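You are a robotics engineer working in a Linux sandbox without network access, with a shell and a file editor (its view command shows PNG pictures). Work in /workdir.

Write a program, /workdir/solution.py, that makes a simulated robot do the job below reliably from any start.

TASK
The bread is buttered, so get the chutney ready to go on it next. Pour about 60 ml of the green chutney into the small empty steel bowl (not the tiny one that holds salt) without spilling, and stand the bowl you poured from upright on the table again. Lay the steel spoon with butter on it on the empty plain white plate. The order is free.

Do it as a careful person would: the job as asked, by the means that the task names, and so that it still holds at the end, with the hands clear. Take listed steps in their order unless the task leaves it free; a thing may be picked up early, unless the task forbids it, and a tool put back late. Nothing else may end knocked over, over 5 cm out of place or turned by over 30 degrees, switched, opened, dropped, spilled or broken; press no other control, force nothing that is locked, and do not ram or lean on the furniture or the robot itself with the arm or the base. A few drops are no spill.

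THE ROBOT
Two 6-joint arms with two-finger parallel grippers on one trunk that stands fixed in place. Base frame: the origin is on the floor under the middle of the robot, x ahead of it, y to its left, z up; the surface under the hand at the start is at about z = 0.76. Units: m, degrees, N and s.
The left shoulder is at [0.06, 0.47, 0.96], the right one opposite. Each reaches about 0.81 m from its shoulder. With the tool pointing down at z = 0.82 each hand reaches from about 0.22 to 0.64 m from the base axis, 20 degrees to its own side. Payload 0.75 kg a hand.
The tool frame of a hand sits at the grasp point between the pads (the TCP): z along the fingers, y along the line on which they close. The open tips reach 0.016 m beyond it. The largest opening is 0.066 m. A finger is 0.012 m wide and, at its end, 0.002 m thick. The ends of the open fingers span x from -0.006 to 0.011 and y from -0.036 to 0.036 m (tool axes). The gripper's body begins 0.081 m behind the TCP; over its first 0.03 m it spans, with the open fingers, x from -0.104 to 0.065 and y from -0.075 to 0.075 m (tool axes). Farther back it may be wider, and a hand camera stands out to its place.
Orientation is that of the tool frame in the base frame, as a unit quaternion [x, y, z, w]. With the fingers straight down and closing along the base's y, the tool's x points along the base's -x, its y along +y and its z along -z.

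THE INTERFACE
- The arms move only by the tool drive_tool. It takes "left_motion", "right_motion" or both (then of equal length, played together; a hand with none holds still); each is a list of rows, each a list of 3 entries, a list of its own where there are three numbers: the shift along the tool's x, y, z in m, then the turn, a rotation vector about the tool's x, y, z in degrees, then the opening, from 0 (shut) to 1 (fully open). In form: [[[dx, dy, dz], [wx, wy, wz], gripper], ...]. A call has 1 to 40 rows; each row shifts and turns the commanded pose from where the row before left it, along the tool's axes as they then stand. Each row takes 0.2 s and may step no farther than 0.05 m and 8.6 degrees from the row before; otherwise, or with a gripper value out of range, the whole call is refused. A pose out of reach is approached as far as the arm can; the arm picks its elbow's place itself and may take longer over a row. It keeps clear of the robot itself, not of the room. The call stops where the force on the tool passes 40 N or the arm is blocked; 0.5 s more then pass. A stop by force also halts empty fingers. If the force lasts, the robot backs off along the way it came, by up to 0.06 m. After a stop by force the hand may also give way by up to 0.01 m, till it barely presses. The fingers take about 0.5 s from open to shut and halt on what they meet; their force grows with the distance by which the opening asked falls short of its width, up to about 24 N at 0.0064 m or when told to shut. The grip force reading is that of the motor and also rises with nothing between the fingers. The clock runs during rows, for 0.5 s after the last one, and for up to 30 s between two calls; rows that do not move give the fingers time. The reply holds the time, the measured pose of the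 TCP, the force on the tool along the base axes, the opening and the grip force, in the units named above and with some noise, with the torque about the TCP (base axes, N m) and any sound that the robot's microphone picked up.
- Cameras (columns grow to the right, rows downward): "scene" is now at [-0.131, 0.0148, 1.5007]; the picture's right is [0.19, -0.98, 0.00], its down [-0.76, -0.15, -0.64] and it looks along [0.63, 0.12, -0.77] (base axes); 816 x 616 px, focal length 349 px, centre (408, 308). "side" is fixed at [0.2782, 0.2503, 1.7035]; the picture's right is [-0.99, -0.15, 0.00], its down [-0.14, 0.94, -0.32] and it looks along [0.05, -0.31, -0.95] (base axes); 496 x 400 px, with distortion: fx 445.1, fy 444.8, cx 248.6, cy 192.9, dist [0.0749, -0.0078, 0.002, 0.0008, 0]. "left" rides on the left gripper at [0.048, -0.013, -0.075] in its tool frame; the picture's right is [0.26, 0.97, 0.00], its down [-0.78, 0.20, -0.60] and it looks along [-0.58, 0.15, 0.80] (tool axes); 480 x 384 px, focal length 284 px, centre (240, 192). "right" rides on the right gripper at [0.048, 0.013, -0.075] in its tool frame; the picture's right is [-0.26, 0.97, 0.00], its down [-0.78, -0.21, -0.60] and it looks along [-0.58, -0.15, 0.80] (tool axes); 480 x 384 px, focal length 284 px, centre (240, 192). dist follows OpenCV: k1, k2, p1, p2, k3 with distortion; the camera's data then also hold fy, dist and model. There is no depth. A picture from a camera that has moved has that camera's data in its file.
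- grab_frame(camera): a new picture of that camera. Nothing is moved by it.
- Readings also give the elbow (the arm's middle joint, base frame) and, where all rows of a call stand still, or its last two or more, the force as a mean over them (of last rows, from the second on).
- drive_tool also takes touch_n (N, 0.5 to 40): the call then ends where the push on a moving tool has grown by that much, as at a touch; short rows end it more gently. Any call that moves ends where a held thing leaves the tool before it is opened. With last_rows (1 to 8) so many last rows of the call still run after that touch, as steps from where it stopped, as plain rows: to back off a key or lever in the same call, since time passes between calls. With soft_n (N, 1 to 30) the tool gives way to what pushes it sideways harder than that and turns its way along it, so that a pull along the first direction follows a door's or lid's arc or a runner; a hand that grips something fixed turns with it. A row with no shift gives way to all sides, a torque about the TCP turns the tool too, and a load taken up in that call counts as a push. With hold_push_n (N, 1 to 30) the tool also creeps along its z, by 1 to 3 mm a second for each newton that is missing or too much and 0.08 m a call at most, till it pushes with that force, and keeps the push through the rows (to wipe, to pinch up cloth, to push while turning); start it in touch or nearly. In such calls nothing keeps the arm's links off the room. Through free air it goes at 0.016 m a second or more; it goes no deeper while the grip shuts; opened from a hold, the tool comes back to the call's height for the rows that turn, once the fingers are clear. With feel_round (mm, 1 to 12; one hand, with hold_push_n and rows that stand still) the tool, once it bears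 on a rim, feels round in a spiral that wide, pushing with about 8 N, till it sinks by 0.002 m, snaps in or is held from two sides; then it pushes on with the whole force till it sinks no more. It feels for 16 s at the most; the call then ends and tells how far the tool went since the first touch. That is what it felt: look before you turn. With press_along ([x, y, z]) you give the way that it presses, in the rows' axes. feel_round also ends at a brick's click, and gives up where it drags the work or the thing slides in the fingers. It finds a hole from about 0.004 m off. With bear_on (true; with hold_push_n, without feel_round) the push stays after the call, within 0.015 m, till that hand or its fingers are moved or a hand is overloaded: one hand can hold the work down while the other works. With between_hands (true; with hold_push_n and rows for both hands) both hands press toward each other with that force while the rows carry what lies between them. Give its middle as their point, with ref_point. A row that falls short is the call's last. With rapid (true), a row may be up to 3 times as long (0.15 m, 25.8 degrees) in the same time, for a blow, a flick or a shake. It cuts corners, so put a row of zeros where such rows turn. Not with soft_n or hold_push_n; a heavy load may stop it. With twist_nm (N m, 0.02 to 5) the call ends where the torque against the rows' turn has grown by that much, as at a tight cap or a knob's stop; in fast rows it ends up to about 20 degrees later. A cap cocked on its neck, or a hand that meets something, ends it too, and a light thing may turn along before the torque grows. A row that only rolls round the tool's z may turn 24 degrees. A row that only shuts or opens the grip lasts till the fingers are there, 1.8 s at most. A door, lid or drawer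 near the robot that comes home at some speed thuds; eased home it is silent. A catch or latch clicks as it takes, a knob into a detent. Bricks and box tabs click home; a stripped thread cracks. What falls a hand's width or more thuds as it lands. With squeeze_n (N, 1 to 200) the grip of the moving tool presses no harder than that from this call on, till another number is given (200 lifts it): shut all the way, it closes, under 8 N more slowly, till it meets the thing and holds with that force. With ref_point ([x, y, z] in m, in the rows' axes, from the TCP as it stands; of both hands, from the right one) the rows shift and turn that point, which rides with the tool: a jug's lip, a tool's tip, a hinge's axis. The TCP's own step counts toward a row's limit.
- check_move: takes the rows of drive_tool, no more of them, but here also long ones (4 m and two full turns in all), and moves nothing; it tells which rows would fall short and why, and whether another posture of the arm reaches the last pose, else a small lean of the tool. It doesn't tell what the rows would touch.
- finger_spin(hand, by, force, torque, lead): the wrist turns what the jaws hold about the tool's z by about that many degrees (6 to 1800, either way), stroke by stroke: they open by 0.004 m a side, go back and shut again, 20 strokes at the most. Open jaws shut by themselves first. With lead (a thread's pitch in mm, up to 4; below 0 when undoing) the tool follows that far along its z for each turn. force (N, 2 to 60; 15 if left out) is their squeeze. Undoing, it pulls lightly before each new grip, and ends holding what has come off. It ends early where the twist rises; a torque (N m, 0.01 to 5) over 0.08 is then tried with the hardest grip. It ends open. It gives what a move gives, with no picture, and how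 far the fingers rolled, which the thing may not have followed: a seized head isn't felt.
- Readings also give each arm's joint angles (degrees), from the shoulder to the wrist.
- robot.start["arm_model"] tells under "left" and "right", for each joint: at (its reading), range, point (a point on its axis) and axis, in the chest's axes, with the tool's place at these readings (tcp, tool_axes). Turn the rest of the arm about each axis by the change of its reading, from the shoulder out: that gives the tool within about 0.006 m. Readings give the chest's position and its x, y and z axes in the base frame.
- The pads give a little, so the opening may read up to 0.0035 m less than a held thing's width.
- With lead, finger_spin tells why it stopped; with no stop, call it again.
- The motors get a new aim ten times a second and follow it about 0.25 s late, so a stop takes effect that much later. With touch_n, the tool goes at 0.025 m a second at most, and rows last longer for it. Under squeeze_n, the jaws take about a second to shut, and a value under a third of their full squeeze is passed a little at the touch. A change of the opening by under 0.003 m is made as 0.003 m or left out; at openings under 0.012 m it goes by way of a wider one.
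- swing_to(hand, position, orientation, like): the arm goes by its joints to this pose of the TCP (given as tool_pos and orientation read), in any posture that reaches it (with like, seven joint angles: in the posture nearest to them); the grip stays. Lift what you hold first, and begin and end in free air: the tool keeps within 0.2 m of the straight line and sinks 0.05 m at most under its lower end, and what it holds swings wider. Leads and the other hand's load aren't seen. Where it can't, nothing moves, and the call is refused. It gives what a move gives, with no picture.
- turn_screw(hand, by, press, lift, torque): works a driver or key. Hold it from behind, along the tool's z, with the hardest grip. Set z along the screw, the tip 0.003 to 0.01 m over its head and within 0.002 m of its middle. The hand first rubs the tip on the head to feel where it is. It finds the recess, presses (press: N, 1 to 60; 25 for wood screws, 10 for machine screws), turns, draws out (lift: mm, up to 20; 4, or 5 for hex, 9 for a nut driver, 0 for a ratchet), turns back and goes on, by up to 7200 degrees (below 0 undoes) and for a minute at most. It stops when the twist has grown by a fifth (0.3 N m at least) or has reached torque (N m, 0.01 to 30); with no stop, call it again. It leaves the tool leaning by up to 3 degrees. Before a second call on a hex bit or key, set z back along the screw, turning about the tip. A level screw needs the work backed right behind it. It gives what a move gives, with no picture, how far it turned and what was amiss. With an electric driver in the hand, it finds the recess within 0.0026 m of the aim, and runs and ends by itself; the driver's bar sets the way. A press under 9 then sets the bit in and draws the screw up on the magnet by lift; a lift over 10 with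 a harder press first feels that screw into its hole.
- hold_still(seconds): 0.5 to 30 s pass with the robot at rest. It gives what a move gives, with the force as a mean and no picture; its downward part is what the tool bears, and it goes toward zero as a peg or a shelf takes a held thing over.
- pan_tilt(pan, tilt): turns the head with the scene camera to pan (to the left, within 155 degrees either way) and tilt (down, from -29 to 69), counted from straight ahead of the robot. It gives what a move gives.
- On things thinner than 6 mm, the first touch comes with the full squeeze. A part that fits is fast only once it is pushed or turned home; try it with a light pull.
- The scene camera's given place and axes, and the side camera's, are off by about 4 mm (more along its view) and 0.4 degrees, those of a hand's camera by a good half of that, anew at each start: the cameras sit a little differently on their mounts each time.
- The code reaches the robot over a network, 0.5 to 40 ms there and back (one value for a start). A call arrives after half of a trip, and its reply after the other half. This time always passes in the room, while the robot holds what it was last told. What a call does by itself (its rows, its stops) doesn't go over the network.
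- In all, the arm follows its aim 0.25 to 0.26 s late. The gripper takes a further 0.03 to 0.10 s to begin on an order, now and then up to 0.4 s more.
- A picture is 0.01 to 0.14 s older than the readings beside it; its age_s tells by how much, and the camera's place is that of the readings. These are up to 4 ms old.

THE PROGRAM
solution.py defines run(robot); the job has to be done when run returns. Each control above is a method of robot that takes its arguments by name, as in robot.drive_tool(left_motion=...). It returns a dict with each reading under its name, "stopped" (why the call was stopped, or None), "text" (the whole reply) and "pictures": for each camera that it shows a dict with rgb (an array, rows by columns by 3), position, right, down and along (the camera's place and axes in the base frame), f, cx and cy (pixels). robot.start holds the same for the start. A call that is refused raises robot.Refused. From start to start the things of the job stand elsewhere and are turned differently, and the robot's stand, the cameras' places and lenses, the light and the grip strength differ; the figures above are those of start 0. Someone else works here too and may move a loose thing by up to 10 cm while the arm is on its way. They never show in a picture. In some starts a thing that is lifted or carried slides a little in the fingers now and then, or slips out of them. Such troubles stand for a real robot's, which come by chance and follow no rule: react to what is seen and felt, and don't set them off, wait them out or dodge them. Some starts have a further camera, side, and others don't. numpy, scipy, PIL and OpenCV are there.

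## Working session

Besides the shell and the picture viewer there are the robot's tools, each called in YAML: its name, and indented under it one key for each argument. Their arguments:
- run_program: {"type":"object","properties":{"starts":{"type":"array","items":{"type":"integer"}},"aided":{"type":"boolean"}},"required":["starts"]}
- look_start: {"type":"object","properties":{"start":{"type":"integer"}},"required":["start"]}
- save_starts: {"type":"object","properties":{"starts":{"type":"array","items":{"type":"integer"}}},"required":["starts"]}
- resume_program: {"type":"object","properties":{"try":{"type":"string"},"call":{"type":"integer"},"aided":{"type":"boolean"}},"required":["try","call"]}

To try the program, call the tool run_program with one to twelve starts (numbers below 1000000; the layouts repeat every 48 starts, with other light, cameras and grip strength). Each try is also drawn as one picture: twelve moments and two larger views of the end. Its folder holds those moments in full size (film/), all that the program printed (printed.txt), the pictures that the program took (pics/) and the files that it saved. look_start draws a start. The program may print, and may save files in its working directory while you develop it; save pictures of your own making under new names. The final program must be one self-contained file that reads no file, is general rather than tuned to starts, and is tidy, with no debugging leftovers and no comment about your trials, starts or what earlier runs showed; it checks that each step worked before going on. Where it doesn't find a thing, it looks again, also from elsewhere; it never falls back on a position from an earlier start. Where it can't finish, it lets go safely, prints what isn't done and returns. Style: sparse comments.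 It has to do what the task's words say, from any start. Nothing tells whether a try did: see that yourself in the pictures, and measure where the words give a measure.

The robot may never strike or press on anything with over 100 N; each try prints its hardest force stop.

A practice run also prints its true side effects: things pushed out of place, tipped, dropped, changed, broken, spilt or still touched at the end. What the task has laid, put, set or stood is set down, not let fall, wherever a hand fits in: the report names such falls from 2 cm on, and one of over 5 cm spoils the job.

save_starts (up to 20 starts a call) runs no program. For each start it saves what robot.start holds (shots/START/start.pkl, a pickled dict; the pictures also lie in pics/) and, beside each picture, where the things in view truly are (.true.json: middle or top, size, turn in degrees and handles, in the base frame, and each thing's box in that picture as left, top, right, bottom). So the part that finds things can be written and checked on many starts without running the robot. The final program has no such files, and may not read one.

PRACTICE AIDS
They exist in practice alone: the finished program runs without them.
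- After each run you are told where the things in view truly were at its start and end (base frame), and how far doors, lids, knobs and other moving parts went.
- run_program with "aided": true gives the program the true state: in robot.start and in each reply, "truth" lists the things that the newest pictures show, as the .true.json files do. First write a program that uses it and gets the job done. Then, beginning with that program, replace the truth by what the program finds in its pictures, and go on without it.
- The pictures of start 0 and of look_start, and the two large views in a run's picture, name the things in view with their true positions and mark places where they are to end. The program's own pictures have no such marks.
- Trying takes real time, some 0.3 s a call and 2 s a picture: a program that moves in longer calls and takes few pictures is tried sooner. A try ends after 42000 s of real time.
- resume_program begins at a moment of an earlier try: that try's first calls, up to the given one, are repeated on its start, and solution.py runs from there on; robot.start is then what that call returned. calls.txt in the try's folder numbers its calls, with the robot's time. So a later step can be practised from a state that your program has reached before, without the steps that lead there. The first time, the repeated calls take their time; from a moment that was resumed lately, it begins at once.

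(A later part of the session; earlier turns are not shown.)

```bash
cd /workdir && wc -l src/*.py && cat src/p1_base.py src/p3_arm.py
```

```text
   16 src/e10.py
   23 src/e11.py
   34 src/e12.py
    3 src/e13.py
   31 src/e2.py
   45 src/e3.py
   50 src/e4.py
   13 src/e5.py
   17 src/e6.py
   23 src/e7.py
   32 src/e8.py
   29 src/e9.py
   94 src/lib0.py
   17 src/lib1.py
  202 src/p1_base.py
  263 src/p2_sight.py
  170 src/p3_arm.py
  250 src/p4_plan.py
  296 src/p5_job.py
 1608 total
"""Lay the butter spoon on the white plate and pour about 60 ml of chutney into the empty steel bowl."""
import itertools
from types import SimpleNamespace

import cv2
import numpy as np
from scipy.ndimage import distance_transform_edt, map_coordinates
from scipy.optimize import least_squares
from scipy.spatial.transform import Rotation

UP = np.array([0.0, 0.0, 1.0])
FLAT = np.array([1.0, 1.0, 0.0])
TABLE = 0.76
HANDS = ("right", "left")
SIDE = {"right": 1, "left": -1}
OTHER = {"right": "left", "left": "right"}

# Round things: outer radius, height of the rim, depth of the inner floor.
SOURCE = SimpleNamespace(radius=0.0495, height=0.044, floor=0.038)
DIP = SimpleNamespace(radius=0.0388, height=0.036, floor=0.030)
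PLATE = SimpleNamespace(radius=0.0993, height=0.020)
# Both bowls' wall: share of the radius against share of the height below the rim.
WALL = ([0, 0.05, 0.2, 0.39, 0.45, 0.64, 0.83, 1], [0.95, 0.915, 0.907, 0.895, 0.885, 0.84, 0.763, 0.66])
WANTED_ML = 60.0
VERBOSE, TRUTH = True, {}  #D
np.set_printoptions(precision=4, suppress=True, linewidth=200)  #D


class Setback(Exception):
    """A step did not work; the scene has to be looked at again."""


# ---------------------------------------------------------------- geometry

def unit(v):
    return np.asarray(v, float) / np.linalg.norm(v)


def turn(axis, degrees):
    K, a = np.cross(np.eye(3), unit(axis)), np.radians(degrees)[..., None, None]
    return np.eye(3) + np.sin(a) * K + (1 - np.cos(a)) * (K @ K)


def yaw(degrees):
    return turn(UP, degrees)


def nod(degrees):
    return turn([0, 1, 0], degrees)


def rotvec(R):
    return Rotation.from_matrix(R).as_rotvec()


def heading(degrees):
    a = np.radians(degrees)
    return np.stack([np.cos(a), np.sin(a), 0 * a], -1)


def azimuth(v):
    return np.degrees(np.arctan2(v[..., 1], v[..., 0]))


def wrap(degrees):
    return (degrees + 180) % 360 - 180


def apart(a, b):
    return float(np.hypot(a[0] - b[0], a[1] - b[1]))


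def at_height(p, z):
    return np.array([p[0], p[1], z])


def between(a, b):
    """The least rotation that takes direction a to direction b."""
    w = np.cross(a, b)
    return turn(w, np.degrees(np.arctan2(np.linalg.norm(w), a @ b))) if np.linalg.norm(w) > 1e-9 else np.eye(3)


def frame(p, R):
    T = np.zeros(np.broadcast_shapes(np.shape(p)[:-1], np.shape(R)[:-2]) + (4, 4))
    T[..., :3, :3], T[..., :3, 3], T[..., 3, 3] = R, p, 1
    return T


def shifted(T, v):
    return frame(T[..., :3, 3] + v, T[..., :3, :3])


def withdrawn(T, distance):
    return shifted(T, -distance * T[..., :3, 2])


def place(T, points):
    return np.asarray(points) @ np.swapaxes(T[..., :3, :3], -1, -2) + T[..., None, :3, 3]


def gap(A, B):
    """Distance and angle between two poses."""
    return np.linalg.norm(B[:3, 3] - A[:3, 3]), np.degrees(np.linalg.norm(rotvec(A[:3, :3].T @ B[:3, :3])))


def line(A, B, step=0.025, degrees=6.0):
    """Poses from A (left out) to B."""
    far, angle = gap(A, B)
    n = int(max(1, np.ceil(far / step), np.ceil(angle / degrees)))
    s = np.arange(1, n + 1)[:, None] / n
    R = A[:3, :3] @ Rotation.from_rotvec(s * rotvec(A[:3, :3].T @ B[:3, :3])).as_matrix()
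    return frame(A[:3, 3] + s * (B[:3, 3] - A[:3, 3]), R)


def polyline(poses, step=0.025, degrees=6.0):
    return np.concatenate([line(a, b, step, degrees) for a, b in zip(poses, poses[1:])])


def fingers_down(direction, pitch):
    """Tool axes with the fingers swung by pitch from straight down toward the given azimuth."""
    return yaw(direction) @ nod(180 - np.asarray(pitch, float))


def wall_radius(bowl, depth):
    return bowl.radius * np.interp(np.asarray(depth) / bowl.height, *WALL)


def volume_ml(bowl, depth):
    """Content of a bowl that is filled to this depth below its rim."""
    d = np.linspace(min(depth, bowl.floor), bowl.floor, 40)
    return float(np.mean(np.pi * wall_radius(bowl, d) ** 2) * (d[-1] - d[0]) * 1e6)


# ---------------------------------------------------------------- arms

UPPER_ARM, FOREARM, HAND_LENGTH, ELBOW_KINK = 0.3059, 0.300, 0.200, 11.31
# Balls that cover the hand behind its fingertips: x, y, z, radius in tool axes.
HAND_BALLS = np.array(
    [[0, y, -0.1, 0.026] for y in (-0.056, -0.028, 0, 0.028, 0.056)]
    + [[0.004, y, -0.058, 0.022] for y in (-0.032, 0.032)]
    + [[0.052, 0, -0.088, 0.018], [-0.045, 0, -0.125, 0.026], [-0.082, 0, -0.108, 0.032],
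       [0, 0, -0.14, 0.036], [0, 0, -0.195, 0.04]])
FINGER_BALLS = np.array([[0.002, y, z, 0.014] for y in (-0.03, 0, 0.03) for z in (0.003, -0.025)])


class Kinematics:
    """Joints are waist, shoulder, elbow, forearm roll, wrist bend and hand roll, in degrees."""

    def __init__(self, hand, start):
        self.side = SIDE[hand]
        self.shoulder = np.array(start["arm_model"][hand]["point"][1]) + start["chest position"]
        picture, R = start["pictures"][hand], Rotation.from_quat(start[hand + "_orientation"]).as_matrix()
        self.lens = (np.array(picture["position"]) - start[hand + "_tool_pos"]) @ R
        self.lens_axes = R.T @ np.transpose([picture[k] for k in ("right", "down", "along")])
        self.field = 0.92 * np.array([picture["cx"], picture["cy"]]) / picture["f"]

    def elbow(self, q):
        return self.shoulder + UPPER_ARM * (yaw(q[..., 0]) @ nod(q[..., 1] + ELBOW_KINK))[..., 2]

    def forward(self, q):
        F = yaw(q[..., 0]) @ nod(q[..., 1] + q[..., 2])
        R = F @ yaw(q[..., 3]) @ nod(q[..., 4]) @ yaw(q[..., 5])
        return frame(self.elbow(q) + FOREARM * F[..., 2] + HAND_LENGTH * R[..., 2], R)

    def inverse(self, T):
        """Joint angles with the wrist bent forward; the elbow is straight where T is out of reach."""
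        w = T[..., :3, 3] - HAND_LENGTH * T[..., :3, 2] - self.shoulder
        bend = np.arccos(np.clip(((w ** 2).sum(-1) - UPPER_ARM ** 2 - FOREARM ** 2) / (2 * UPPER_ARM * FOREARM), -1, 1))
        upper = np.degrees(np.arctan2(np.hypot(w[..., 0], w[..., 1]), w[..., 2])
                           - np.arctan2(FOREARM * np.sin(bend), UPPER_ARM + FOREARM * np.cos(bend)))
        bend = np.degrees(bend)
        M = np.swapaxes(yaw(azimuth(w)) @ nod(upper + bend), -1, -2) @ T[..., :3, :3]
        wrist = np.degrees([np.arctan2(M[..., 1, 2], M[..., 0, 2]), np.arccos(np.clip(M[..., 2, 2], -1, 1)),
                            np.arctan2(M[..., 2, 1], -M[..., 2, 0])])
        return np.stack([azimuth(w), upper - ELBOW_KINK, bend + ELBOW_KINK, *wrist], -1)

    def ease(self, T):
        """Degrees to spare in the tightest joint. A nearly straight elbow or wrist counts as a limit."""
        q = self.inverse(T)
        return np.min([120 - abs(q[..., 0]), 69 - q[..., 1], q[..., 1] + 60, (q[..., 2] - 42) / 2, 170 - q[..., 2],
                       165 - abs(q[..., 3]), q[..., 4] - 8, 120 - q[..., 4], 165 - abs(q[..., 5])], 0)

    def balls(self, T, fingers=False):
        """Centres and radii of the balls that cover hand and forearm."""
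        own = np.vstack([HAND_BALLS, FINGER_BALLS]) if fingers else HAND_BALLS
        wrist = (T[..., :3, 3] - HAND_LENGTH * T[..., :3, 2])[..., None, :]
        along = np.array([[0.15], [0.32], [0.5], [0.7], [1.0]])
        forearm = wrist + along * (self.elbow(self.inverse(T))[..., None, :] - wrist)
        return np.concatenate([place(T, own[:, :3]), forearm], -2), np.r_[own[:, 3], np.full(len(along), 0.04)]

    def sees(self, T, points):
        """Whether the points are in the hand camera's picture and clear of the open fingers."""
        rays = (points - T[..., None, :3, 3]) @ T[..., :3, :3] - self.lens
        crossing = self.lens + rays * self.lens[0] / np.maximum(-rays[..., :1], 1e-6)
        ahead = rays @ self.lens_axes
        return (abs(ahead[..., :2]) < self.field * ahead[..., 2:]).all(-1) & ((crossing[..., 2] > 0.024) | (abs(crossing[..., 1]) < 0.026))


import builtins  #D
def print(*a, **k):  #D
    if __name__ == 'full': return builtins.print(*a, **k)  #D
    with open('log.txt', 'a') as f: builtins.print(*a, **k, file=f)  #D
# ---------------------------------------------------------------- driving

PARKED = np.array([0.0, -25, 112, 0, 90, 0])
JOINT_LIMITS = np.array([[-150, -90, 20, -175, 1, -175], [150, 70, 175, 175, 125, 175]])
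# The joints stick: by so many degrees the aim has to run ahead of each, turning back and turning forth.
LEADS = np.array([[-0.15, -1.2, -0.4, -0.3, -0.5, -0.2], [0.15, 0.6, 0.3, 0.3, 0.2, 0.2]])
LEAD_SPREAD = np.array([0.4, 0.6, 1.0, 1.0, 0.8, 1.0])


def spacing(balls, others):
    """The least gap between each of some sets of balls and all of the others."""
    (a, ra), (b, rb) = balls, others
    b, rb = b.reshape(-1, 3), np.broadcast_to(rb, b.shape[:-1]).ravel()
    squares = (a ** 2).sum(-1)[..., None] + (b ** 2).sum(-1) - 2 * a @ b.T
    return (np.sqrt(np.maximum(squares, 0)) - ra[:, None] - rb).min((-2, -1))


def snapshot(robot, name):
    reply = robot.grab_frame(camera=name)  #D
    if 'truth' in reply: TRUTH.update({t['name']: t for t in reply['truth']})  #D
    if reply: return Camera(reply["pictures"][name])  #D
    return Camera(robot.grab_frame(camera=name)["pictures"][name])


def burden(q):
    """The shoulder lags more when it lifts an arm that is stretched out."""
    factors = np.ones((2, 6))
    factors[0, 1] += max(q[1], 0) / 55
    return factors


class Arm(Kinematics):
    """Poses are true ones: skew is the turn from the tool as it is read to the tool as its camera shows it to be."""

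    def __init__(self, robot, hand):
        super().__init__(hand, robot.start)
        self.robot, self.hand, self.reading = robot, hand, robot.start
        self.skew, self.opening, self.leads = np.eye(3), 1.0, LEADS.copy()
        self.aim = self.read()

    def read(self):
        return frame(self.reading[self.hand + "_tool_pos"], Rotation.from_quat(self.reading[self.hand + "_orientation"]).as_matrix())

    def pose(self):
        T = self.read()
        return frame(T[:3, 3], self.skew @ T[:3, :3])

    def joints(self, T):
        return self.inverse(frame(T[..., :3, 3], self.skew.T @ T[..., :3, :3]))

    def width(self):
        return self.reading[self.hand + "_grip_width"]

    def look(self):
        camera, tip = snapshot(self.robot, self.hand), self.pose()[:3, 3]
        camera.position, camera.axes = tip + self.skew @ (camera.position - tip), self.skew @ camera.axes
        return camera

    def level_by(self, centre, normal):
        """Takes the skew from the axis of a standing bowl; gives the bowl's corrected place."""
        R, tip = between(normal, UP), self.pose()[:3, 3]
        self.skew = R @ self.skew
        return tip + R @ (centre - tip)

    def drive(self, aims, **options):
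        for first in range(0, len(aims), 40):
            rows = []
            for T in aims[first:first + 40]:
                step, self.aim = np.linalg.inv(self.aim) @ T, T
                rows.append([step[:3, 3].tolist(), np.degrees(rotvec(step[:3, :3])).tolist(), self.opening])
            try:
                self.reading = self.robot.drive_tool(**{self.hand + "_motion": rows}, **options)
            except self.robot.Refused as refusal:
                self.aim = self.read()
                raise Setback(f"a move of the {self.hand} arm was refused: {refusal}")
            self.check_arrival()

    def check_arrival(self):
        far, angle = gap(self.aim, self.read())
        if self.reading["stopped"] or far > 0.08 or angle > 15:
            self.aim = self.read()
            raise Setback(f"the {self.hand} arm was stopped: {self.reading['stopped'] or 'it fell short'}")

    def follow(self, path):
        """Goes through these joint angles, leading each joint by what it lagged when it last turned that way."""
        before = self.inverse(self.read())
        lead, ways, aims = self.inverse(self.aim) - before, np.full(6, -1), []
        for q in path:
            turning = abs(q - before) > 0.08
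            ways = np.where(turning, q > before, ways)
            lead = np.where(turning, (self.leads * burden(q))[ways, range(6)], lead)
            before = np.where(turning, q, before)
            aims.append(self.forward(np.clip(q + lead, *JOINT_LIMITS)))
        try:
            self.drive(polyline([self.aim, *aims], 0.048, 8.4))
        except Setback:
            if not self.strained():
                raise
            ahead = min(abs(path - self.inverse(self.read())).max(1).argmin() + 2, len(path) - 1)
            self.swing(aims[ahead])
            if ahead + 1 < len(path):
                self.follow(path[ahead + 1:])
            return
        q = self.inverse(self.read())
        lag = np.clip(self.inverse(self.aim) - q, LEADS[0] * burden(q)[0] - LEAD_SPREAD, LEADS[1] + LEAD_SPREAD)
        if VERBOSE and abs(self.inverse(self.aim) - q - lag).max() > 0.3: print('   resync', np.round(self.inverse(self.aim) - q - lag, 1))  #D
        self.aim = self.forward(q + lag)
        self.leads = np.where(ways == [[0], [1]], np.clip(lag / burden(q), LEADS - LEAD_SPREAD, LEADS + LEAD_SPREAD), self.leads)
        if VERBOSE: print('   t', self.reading['time_s'], self.hand, len(path), 'miss', np.round((self.read() - self.forward(path[-1]))[:3, 3] * 1e3, 1), 'q', np.round(q), 'lead', np.round(self.inverse(self.aim) - q, 1), 'F', round(np.linalg.norm(self.reading[self.hand + '_wrist_force'])), 'w', self.width())  #D

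    def strained(self):
        """Whether a stop came from the joints' friction, which a nearly straight arm reads as a large level force."""
        return ("force" in (self.reading["stopped"] or "") and self.inverse(self.read())[2] < 62
                and abs(self.reading[self.hand + "_wrist_force"][2]) < 12)

    def swing(self, T):
        print('   SWING', np.round(self.inverse(self.read())), np.round(self.inverse(T)))  #D
        try:
            self.reading = self.robot.swing_to(hand=self.hand, position=T[:3, 3].tolist(), like=self.reading[self.hand + "_joint angles"],
                                               orientation=Rotation.from_matrix(T[:3, :3]).as_quat().tolist())
        except self.robot.Refused as refusal:
            raise Setback(f"a swing of the {self.hand} arm was refused: {refusal}")
        self.aim = T
        self.check_arrival()

    def trace(self, poses, step=0.012, degrees=3.0):
        self.follow(self.joints(polyline([self.pose(), *poses], step, degrees)))

    def settle(self, T, tolerance=0.003, step=0.012):
        for _ in range(3):
            self.trace([T], step)
            if gap(self.pose(), T)[0] < tolerance:
                break

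    def rise(self, height):
        self.trace([shifted(self.pose(), height * UP)], 0.008)

    def touch_down(self):
        self.drive([self.aim] * 14, hold_push_n=2, press_along=(self.read()[:3, :3].T @ -UP).tolist())
        self.aim = frame(at_height(self.aim[:3, 3], self.read()[2, 3] - 0.007), self.aim[:3, :3])

    def grip(self, opening):
        self.opening = opening
        self.drive([self.aim])

    def wait(self, seconds):
        self.reading = self.robot.hold_still(seconds=seconds)

    def travel(self, T, scene, other):
        """Goes through free air, arching as high as the things on the table and the other arm ask."""
        start, end = self.inverse(self.read()), self.joints(T)

        def sweep(raised, n):
            s = np.linspace(0, 1, n + 1)[1:, None]
            return start + s * (end - start) + raised * np.sin(np.pi * s).clip(0) ** 0.6 * [0, -1, 0, 0, 0.5, 0]

        def room(raised):
            balls = self.balls(self.forward(sweep(raised, 24)[1:-2]), fingers=True)
            free = spacing(balls, other.balls(other.pose(), fingers=True))
            return min(free.min(), scene.room(*balls, scene.rounds()).min() if scene else 1, 0.05)

        raised = max((0, 8, 16, 24, 32), key=room)
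        if room(raised) < 0.03: print('travel', self.hand, np.round([room(r) for r in (0, 8, 16, 24, 32)], 3))  #D
        self.follow(sweep(raised, int(2 + (abs(end - start) * [1.5, 1.5, 1, 1, 1, 0.7]).max() / 4 + raised / 2)))

    def park(self, scene, other, waist=0):
        self.skew, self.opening = np.eye(3), 1.0
        T = self.forward(PARKED + [waist * self.side, 0, 0, 0, 0, 0])
        if gap(self.pose(), T)[0] > 0.03:
            self.travel(T, scene, other)
```

```bash
cd /workdir && cat src/p5_job.py
```

```text
# ---------------------------------------------------------------- the job

HEAD_VIEWS = ((0, 52), (20, 56), (-20, 56), (0, 42))
SPOON_WIDTHS, RIM_WIDTHS = (0.003, 0.022), (0.0018, 0.011)
# The chutney falls in lumps, and the last of them while its bowl is being righted.
NEARLY_ML, ENOUGH_ML = WANTED_ML - 8, WANTED_ML - 7
TRIES = 6


def true(name, seen=None):  #D
    t = TRUTH.get(name)  #D
    if t: print('   true', name, t['centre'], 'tilt', t['tilt'], 'yaw', t['yaw'], '' if seen is None else np.round(1e3 * (seen - t['centre']), 1))  #D


def holds(arm, widths):
    return widths[0] < arm.width() < widths[1]


def check_hold(arm, widths, thing):
    if not holds(arm, widths):
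        raise Setback(f"the {thing} is not in the {arm.hand} hand")


def set_down(arm, way, widths):
    """Takes what the hand holds along the way to its end, lowers it till it stands, and lets go."""
    for _ in range(3):
        if not holds(arm, widths):
            break
        try:
            nearest = np.argmin([np.dot(gap(arm.pose(), T), (1, 0.002)) for T in way])
            arm.trace(way[min(nearest + 1, len(way) - 1):])
            arm.settle(way[-1], 0.005)
            break
        except Setback as setback:
            print(setback)
    if holds(arm, widths):
        arm.touch_down()
    arm.grip(0.5)
    arm.trace([shifted(withdrawn(arm.pose(), 0.02), 0.01 * UP), shifted(withdrawn(arm.pose(), 0.03), 0.04 * UP)], 0.008)


def standing_bowl(arm, bowl, expected):
    """Where the hand's camera sees the bowl, which has to be about where it was."""
    for _ in range(2):
        camera = arm.look()
        centre, normal, share = fit_rim(camera, bowl, expected)
        if VERBOSE: print('bowl', arm.hand, bowl.radius, centre, normal, round(share, 2), 'expected', expected)  #D
        leeway = 0.02 + 0.12 * np.linalg.norm(expected - camera.position)
        if share > 0.35 and normal[2] > 0.98 and np.linalg.norm(centre - expected) < leeway:
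            return arm.level_by(centre, normal)
    raise Setback("a bowl is not where it was")


def lowest_point(bowl):
    return bowl[:3, 3] - SOURCE.radius * unit(UP - bowl[:3, 2] * bowl[2, 2])


class Pour:
    """One hand tilts the chutney bowl while the other hand's camera guides its lip and gauges the level."""

    def __init__(self, plan, dip, shift, level):
        self.plan, self.arm, self.grasp = plan, plan.arm, plan.grasp
        self.dip, self.shift, self.level = dip, shift, level
        self.tilt, self.width = 0.0, 0.0

    def held(self):
        return self.arm.pose() @ np.linalg.inv(self.grasp)

    def wanted(self, tilt):
        return pouring(self.arm, self.dip, self.plan.direction, tilt)

    def slid(self):
        return abs(self.arm.width() - self.width) > 0.00035

    def tilt_to(self, tilt, degrees):
        tilts = np.linspace(self.tilt, tilt, max(2, int(abs(tilt - self.tilt) / degrees) + 1))[1:]
        self.arm.trace(self.wanted(tilts) @ self.grasp)
        self.tilt = tilt

    def look(self):
        check_hold(self.arm, RIM_WIDTHS, "chutney bowl")
        camera = self.plan.eye.look()
        camera.position += self.shift
        centre, _, share = fit_rim(camera, DIP, self.dip, search=8)
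        LOG.append(dict(tilt=self.tilt, position=camera.position, axes=camera.axes, rgb=camera.rgb.astype(np.uint8), f=camera.focal, c=camera.centre, held=self.held(), grasp=self.grasp, dip=self.dip, tool=self.arm.pose(), hand=self.arm.hand, direction=self.plan.direction, truth=dict(TRUTH), time=self.arm.reading['time_s']))  #D
        print('LOOK', len(LOG) - 1, 'tilt', round(self.tilt, 1), 'dip', round(share, 2), np.round(1e3 * (centre - self.dip), 1), end=' ')  #D
        if 'steel bowl of green chutney' in TRUTH and self.tilt:  #D
            tt = TRUTH['steel bowl of green chutney']; tn = (yaw(azimuth(self.held()[:3, 2])) @ nod(tt['tilt']))[:, 2]  #D
            tl = lowest_point(frame(tt['centre'] + 0.022 * tn, between(UP, tn))) - TRUTH['small steel dip bowl']['centre'] - 0.018 * UP  #D
            print('true tilt', tt['tilt'], 'lip', np.round(1e3 * tl @ yaw(self.plan.direction)), end=' ')  #D
        print('w', self.arm.width(), 'model', np.round(1e3 * (lowest_point(self.held()) - self.dip) @ yaw(self.plan.direction)) if self.tilt else '')  #D
        if share < 0.25 or np.linalg.norm(camera.pixels(centre) - camera.pixels(self.dip)) > 5:
            raise Setback("the empty bowl is not where it was")
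        return camera

    def aim(self):
        """Finds how the bowl truly hangs, until two looks agree."""
        for tilt in (FIRST_LOOK, AIMED, AIMED, AIMED, AIMED):
            self.tilt_to(tilt, 2)
            held, self.width = self.held(), self.arm.width()
            centre, normal, share = fit_rim(self.look(), SOURCE, held[:3, 3], held[:3, 2], lifted=True)
            seen = frame(centre, between(held[:3, 2], normal) @ held[:3, :3])
            far, angle = gap(held, seen)
            print('   held', round(share, 2), 'off', np.round(1e3 * (lowest_point(seen) - lowest_point(held)) @ yaw(self.plan.direction), 1), 'angle', round(angle, 1), 'tilt', round(np.degrees(np.arccos(normal[2])), 1))  #D
            if share > 0.45 and far < 0.07 and angle < 30:
                self.grasp = np.linalg.inv(seen) @ self.arm.pose()
                if tilt == AIMED and far < 0.006 and angle < 4:
                    return
        raise Setback("the lip of the chutney bowl could not be brought over the other bowl")

    def gauge(self):
        level = poured_ml(self.look(), self.dip, pouring_balls(self.arm, self.grasp, self.held()))
        print('   ML', level and round(level, 1), round(LINE[2], 2))  #D
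        if level is not None:
            self.level = level
        return level is not None

    def fill(self, tilt, goal):
        """Tilts on in small steps till the goal is reached, the level is lost from sight or the bowl slides."""
        blind = 0
        while tilt <= self.plan.steepest:
            before = self.level
            self.tilt_to(tilt, 1)
            if self.slid():
                break
            self.arm.wait(2.5)
            blind = 0 if self.gauge() else blind + 1
            if self.level >= goal or blind > 2 or self.slid():
                break
            aside = apart(lowest_point(self.held()), lowest_point(self.wanted(tilt)))
            running = self.level > max(before + 4, 20)
            tilt += 0.3 if running or aside > 0.007 else float(np.clip((WANTED_ML - self.level) / 12, 1.5, 3))
        return tilt

    def run(self):
        try:
            self.aim()
            tilt, goal = AIMED + 5, max(NEARLY_ML, self.level + 4)
            for _ in range(5):
                tilt = self.fill(tilt, goal)
                self.tilt_to(AIMED, 2)
                self.arm.wait(8)
                self.gauge()
                if self.level >= ENOUGH_ML or tilt > self.plan.steepest:
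                    return
                if self.slid():
                    self.aim()
                    tilt -= 10
                tilt, goal = max(tilt - 6, AIMED + 5), max(NEARLY_ML, self.level + 4)
        finally:
            if holds(self.arm, RIM_WIDTHS):
                self.tilt_to(0, 2)


class Job:
    def __init__(self, robot):
        self.robot, self.arms, self.scene = robot, [Arm(robot, hand) for hand in HANDS], None
        self.poured = 0.0

    def other(self, arm):
        return self.arms[arm is self.arms[0]]

    def travel(self, arm, T):
        arm.travel(T, self.scene, self.other(arm))

    def park(self, waist=0):
        for arm in sorted(self.arms, key=lambda arm: -arm.pose()[2, 3]):
            arm.park(self.scene, self.other(arm), waist)

    def survey(self, *wanted):
        for waist in (0, -40):
            self.park(waist)
            for pan, tilt in HEAD_VIEWS:
                self.robot.pan_tilt(pan=pan, tilt=tilt)
                scene = Scene(snapshot(self.robot, "scene"))
                if all(getattr(scene, name) is not None for name in wanted):
                    self.scene = scene
                    return scene
        raise Setback("not found: " + ", ".join(name for name in wanted if getattr(scene, name) is None))

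    def spoon_step(self):
        """True if the spoon is seen to lie on the plate; else it is moved."""
        scene = self.survey("spoon", "plate")
        true('steel butter spoon', scene.spoon[:3, 3]); true('side plate', scene.plate)  #D
        middle, bowl = place(scene.spoon, [[0, 0, 0], [0.056, 0, 0]])
        if apart(middle, scene.plate) < 0.055 and apart(bowl, scene.plate) < 0.085:
            return True
        plan = plan_spoon(self.arms, scene)
        if not plan:
            raise Setback("no hand reaches the spoon and the plate")
        print('spoon plan', plan.arm.hand, round(plan.score, 1), 'grasp', plan.grasp[:3, 3], plan.grasp[:3, 2], plan.grasp[:3, 0], 'rest', plan.rest[:3, 3], round(azimuth(plan.rest[:3, 0])))  #D
        arm = plan.arm
        self.take_spoon(arm, plan.grasp)
        taken, put = arm.pose(), plan.rest @ plan.grasp
        way = [shifted(put, SPOON_LIFT * UP), shifted(taken, SPOON_LIFT * UP), shifted(taken, 0.015 * UP)]
        try:
            check_hold(arm, SPOON_WIDTHS, "spoon")
            arm.rise(SPOON_LIFT)
            check_hold(arm, SPOON_WIDTHS, "spoon")
            arm.trace(way[:1], 0.02, 5)
            check_hold(arm, SPOON_WIDTHS, "spoon")
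            plate = TopView(snapshot(self.robot, "scene"), scene.plate - 0.22, scene.plate + 0.22).find_plate(0.1)
            true('steel butter spoon', plan.rest[:3, 3])  #D
            if plate is not None and apart(plate, scene.plate) > 0.02:
                raise Setback("the plate is not where it was")
            way = [way[0], shifted(put, 0.012 * UP)]
        finally:
            set_down(arm, polyline(way), SPOON_WIDTHS)
        return False

    def take_spoon(self, arm, grasp):
        spoon = self.scene.spoon
        arm.opening = 0.65
        self.travel(arm, shifted(spoon @ grasp, SPOON_LIFT * UP))
        for height in (0.03, 0.016):
            seen = spoon_near(arm.look(), spoon, self.scene.plate, 12, 0.28)
            if seen is None or apart(seen[:3, 3], spoon[:3, 3]) > 0.04:
                raise Setback("the spoon is not where it was")
            aside = (place(seen, [grasp[:3, 3]]) - place(spoon, [grasp[:3, 3]]))[0] @ spoon[:3, 1]
            if VERBOSE: print('aside', round(aside, 4), 'along', round((seen - spoon)[:3, 3] @ spoon[:3, 0], 4))  #D
            spoon = shifted(spoon, aside * spoon[:3, 1])
            arm.settle(shifted(spoon @ grasp, height * UP), 0.004)
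        arm.touch_down()
        arm.grip(0)

    def chutney_step(self):
        """True if the chutney has been poured and its bowl is seen to stand; else it is poured or brought within reach."""
        scene = self.survey("source", "dip")
        true('steel bowl of green chutney', scene.source); true('small steel dip bowl', scene.dip)  #D
        if self.poured >= ENOUGH_ML:
            return True
        plan = plan_chutney(self.arms, scene)
        if not plan:
            raise Setback("no hand can pour from where the bowls stand")
        print('chutney plan', plan.arm.hand, round(plan.score, 1), *(('dir', plan.direction, plan.parts) if plan.eye else ('relay', plan.path[-1, :3, 3])))  #D
        arm, pour = plan.arm, self.post_lookout(plan) if plan.eye else None
        start = self.take_bowl(arm, plan.start, plan.grasp)
        fading = np.linspace(1, 0, len(plan.path))[:, None]
        trail = shifted(plan.path, fading * (start - plan.start)[:3, 3]) @ plan.grasp
        way = trail[:1]
        try:
            check_hold(arm, RIM_WIDTHS, "chutney bowl")
            arm.trace(way, 0.006)
            check_hold(arm, RIM_WIDTHS, "chutney bowl")
            if pour:
                pour.look()
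            way = trail[::-1]
            arm.trace(trail[1:])
            if pour:
                pour.run()
            else:
                way = trail
        finally:
            if pour:
                self.poured = pour.level
                pickle.dump(LOG, open('log.pkl', 'wb'))  #D
            low = frame(at_height(way[-1][:3, 3], (start @ plan.grasp)[2, 3] + 0.012), way[-1][:3, :3])
            set_down(arm, [*way, low], RIM_WIDTHS)
        if pour:
            plan.eye.rise(0.04)
        return False

    def post_lookout(self, plan):
        eye, dip = plan.eye, self.scene.dip
        self.travel(eye, shifted(plan.lookout, 0.04 * UP))
        eye.trace([plan.lookout])
        eye.trace([shifted(plan.lookout, standing_bowl(eye, DIP, dip) - dip)])
        return Pour(plan, dip, dip - standing_bowl(eye, DIP, dip), self.poured)

    def take_bowl(self, arm, start, grasp):
        arm.opening = 0.55
        self.travel(arm, withdrawn(start @ grasp, BOWL_HOVER))
        for height in (0.035, 0):
            start = frame(standing_bowl(arm, SOURCE, start[:3, 3]), start[:3, :3])
            true('steel bowl of green chutney', start[:3, 3] - 0.022 * UP)  #D
            arm.settle(withdrawn(start @ grasp, height), 0.0025 if height == 0 else 0.006, 0.008)
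        arm.grip(0)
        return start


import pickle; LOG = []  #D


def run(robot):
    job = Job(robot)
    steps = {"the spoon is not on the plate": job.spoon_step, "the chutney is not poured": job.chutney_step}
    for undone, step in list(steps.items()):
        for _ in range(TRIES):
            try:
                if step():
                    del steps[undone]
                    break
            except Setback as setback:
                print(setback)
    job.park()
    print("Not done: " + "; ".join(steps) if steps else f"Done: about {job.poured:.0f} ml poured.")
```

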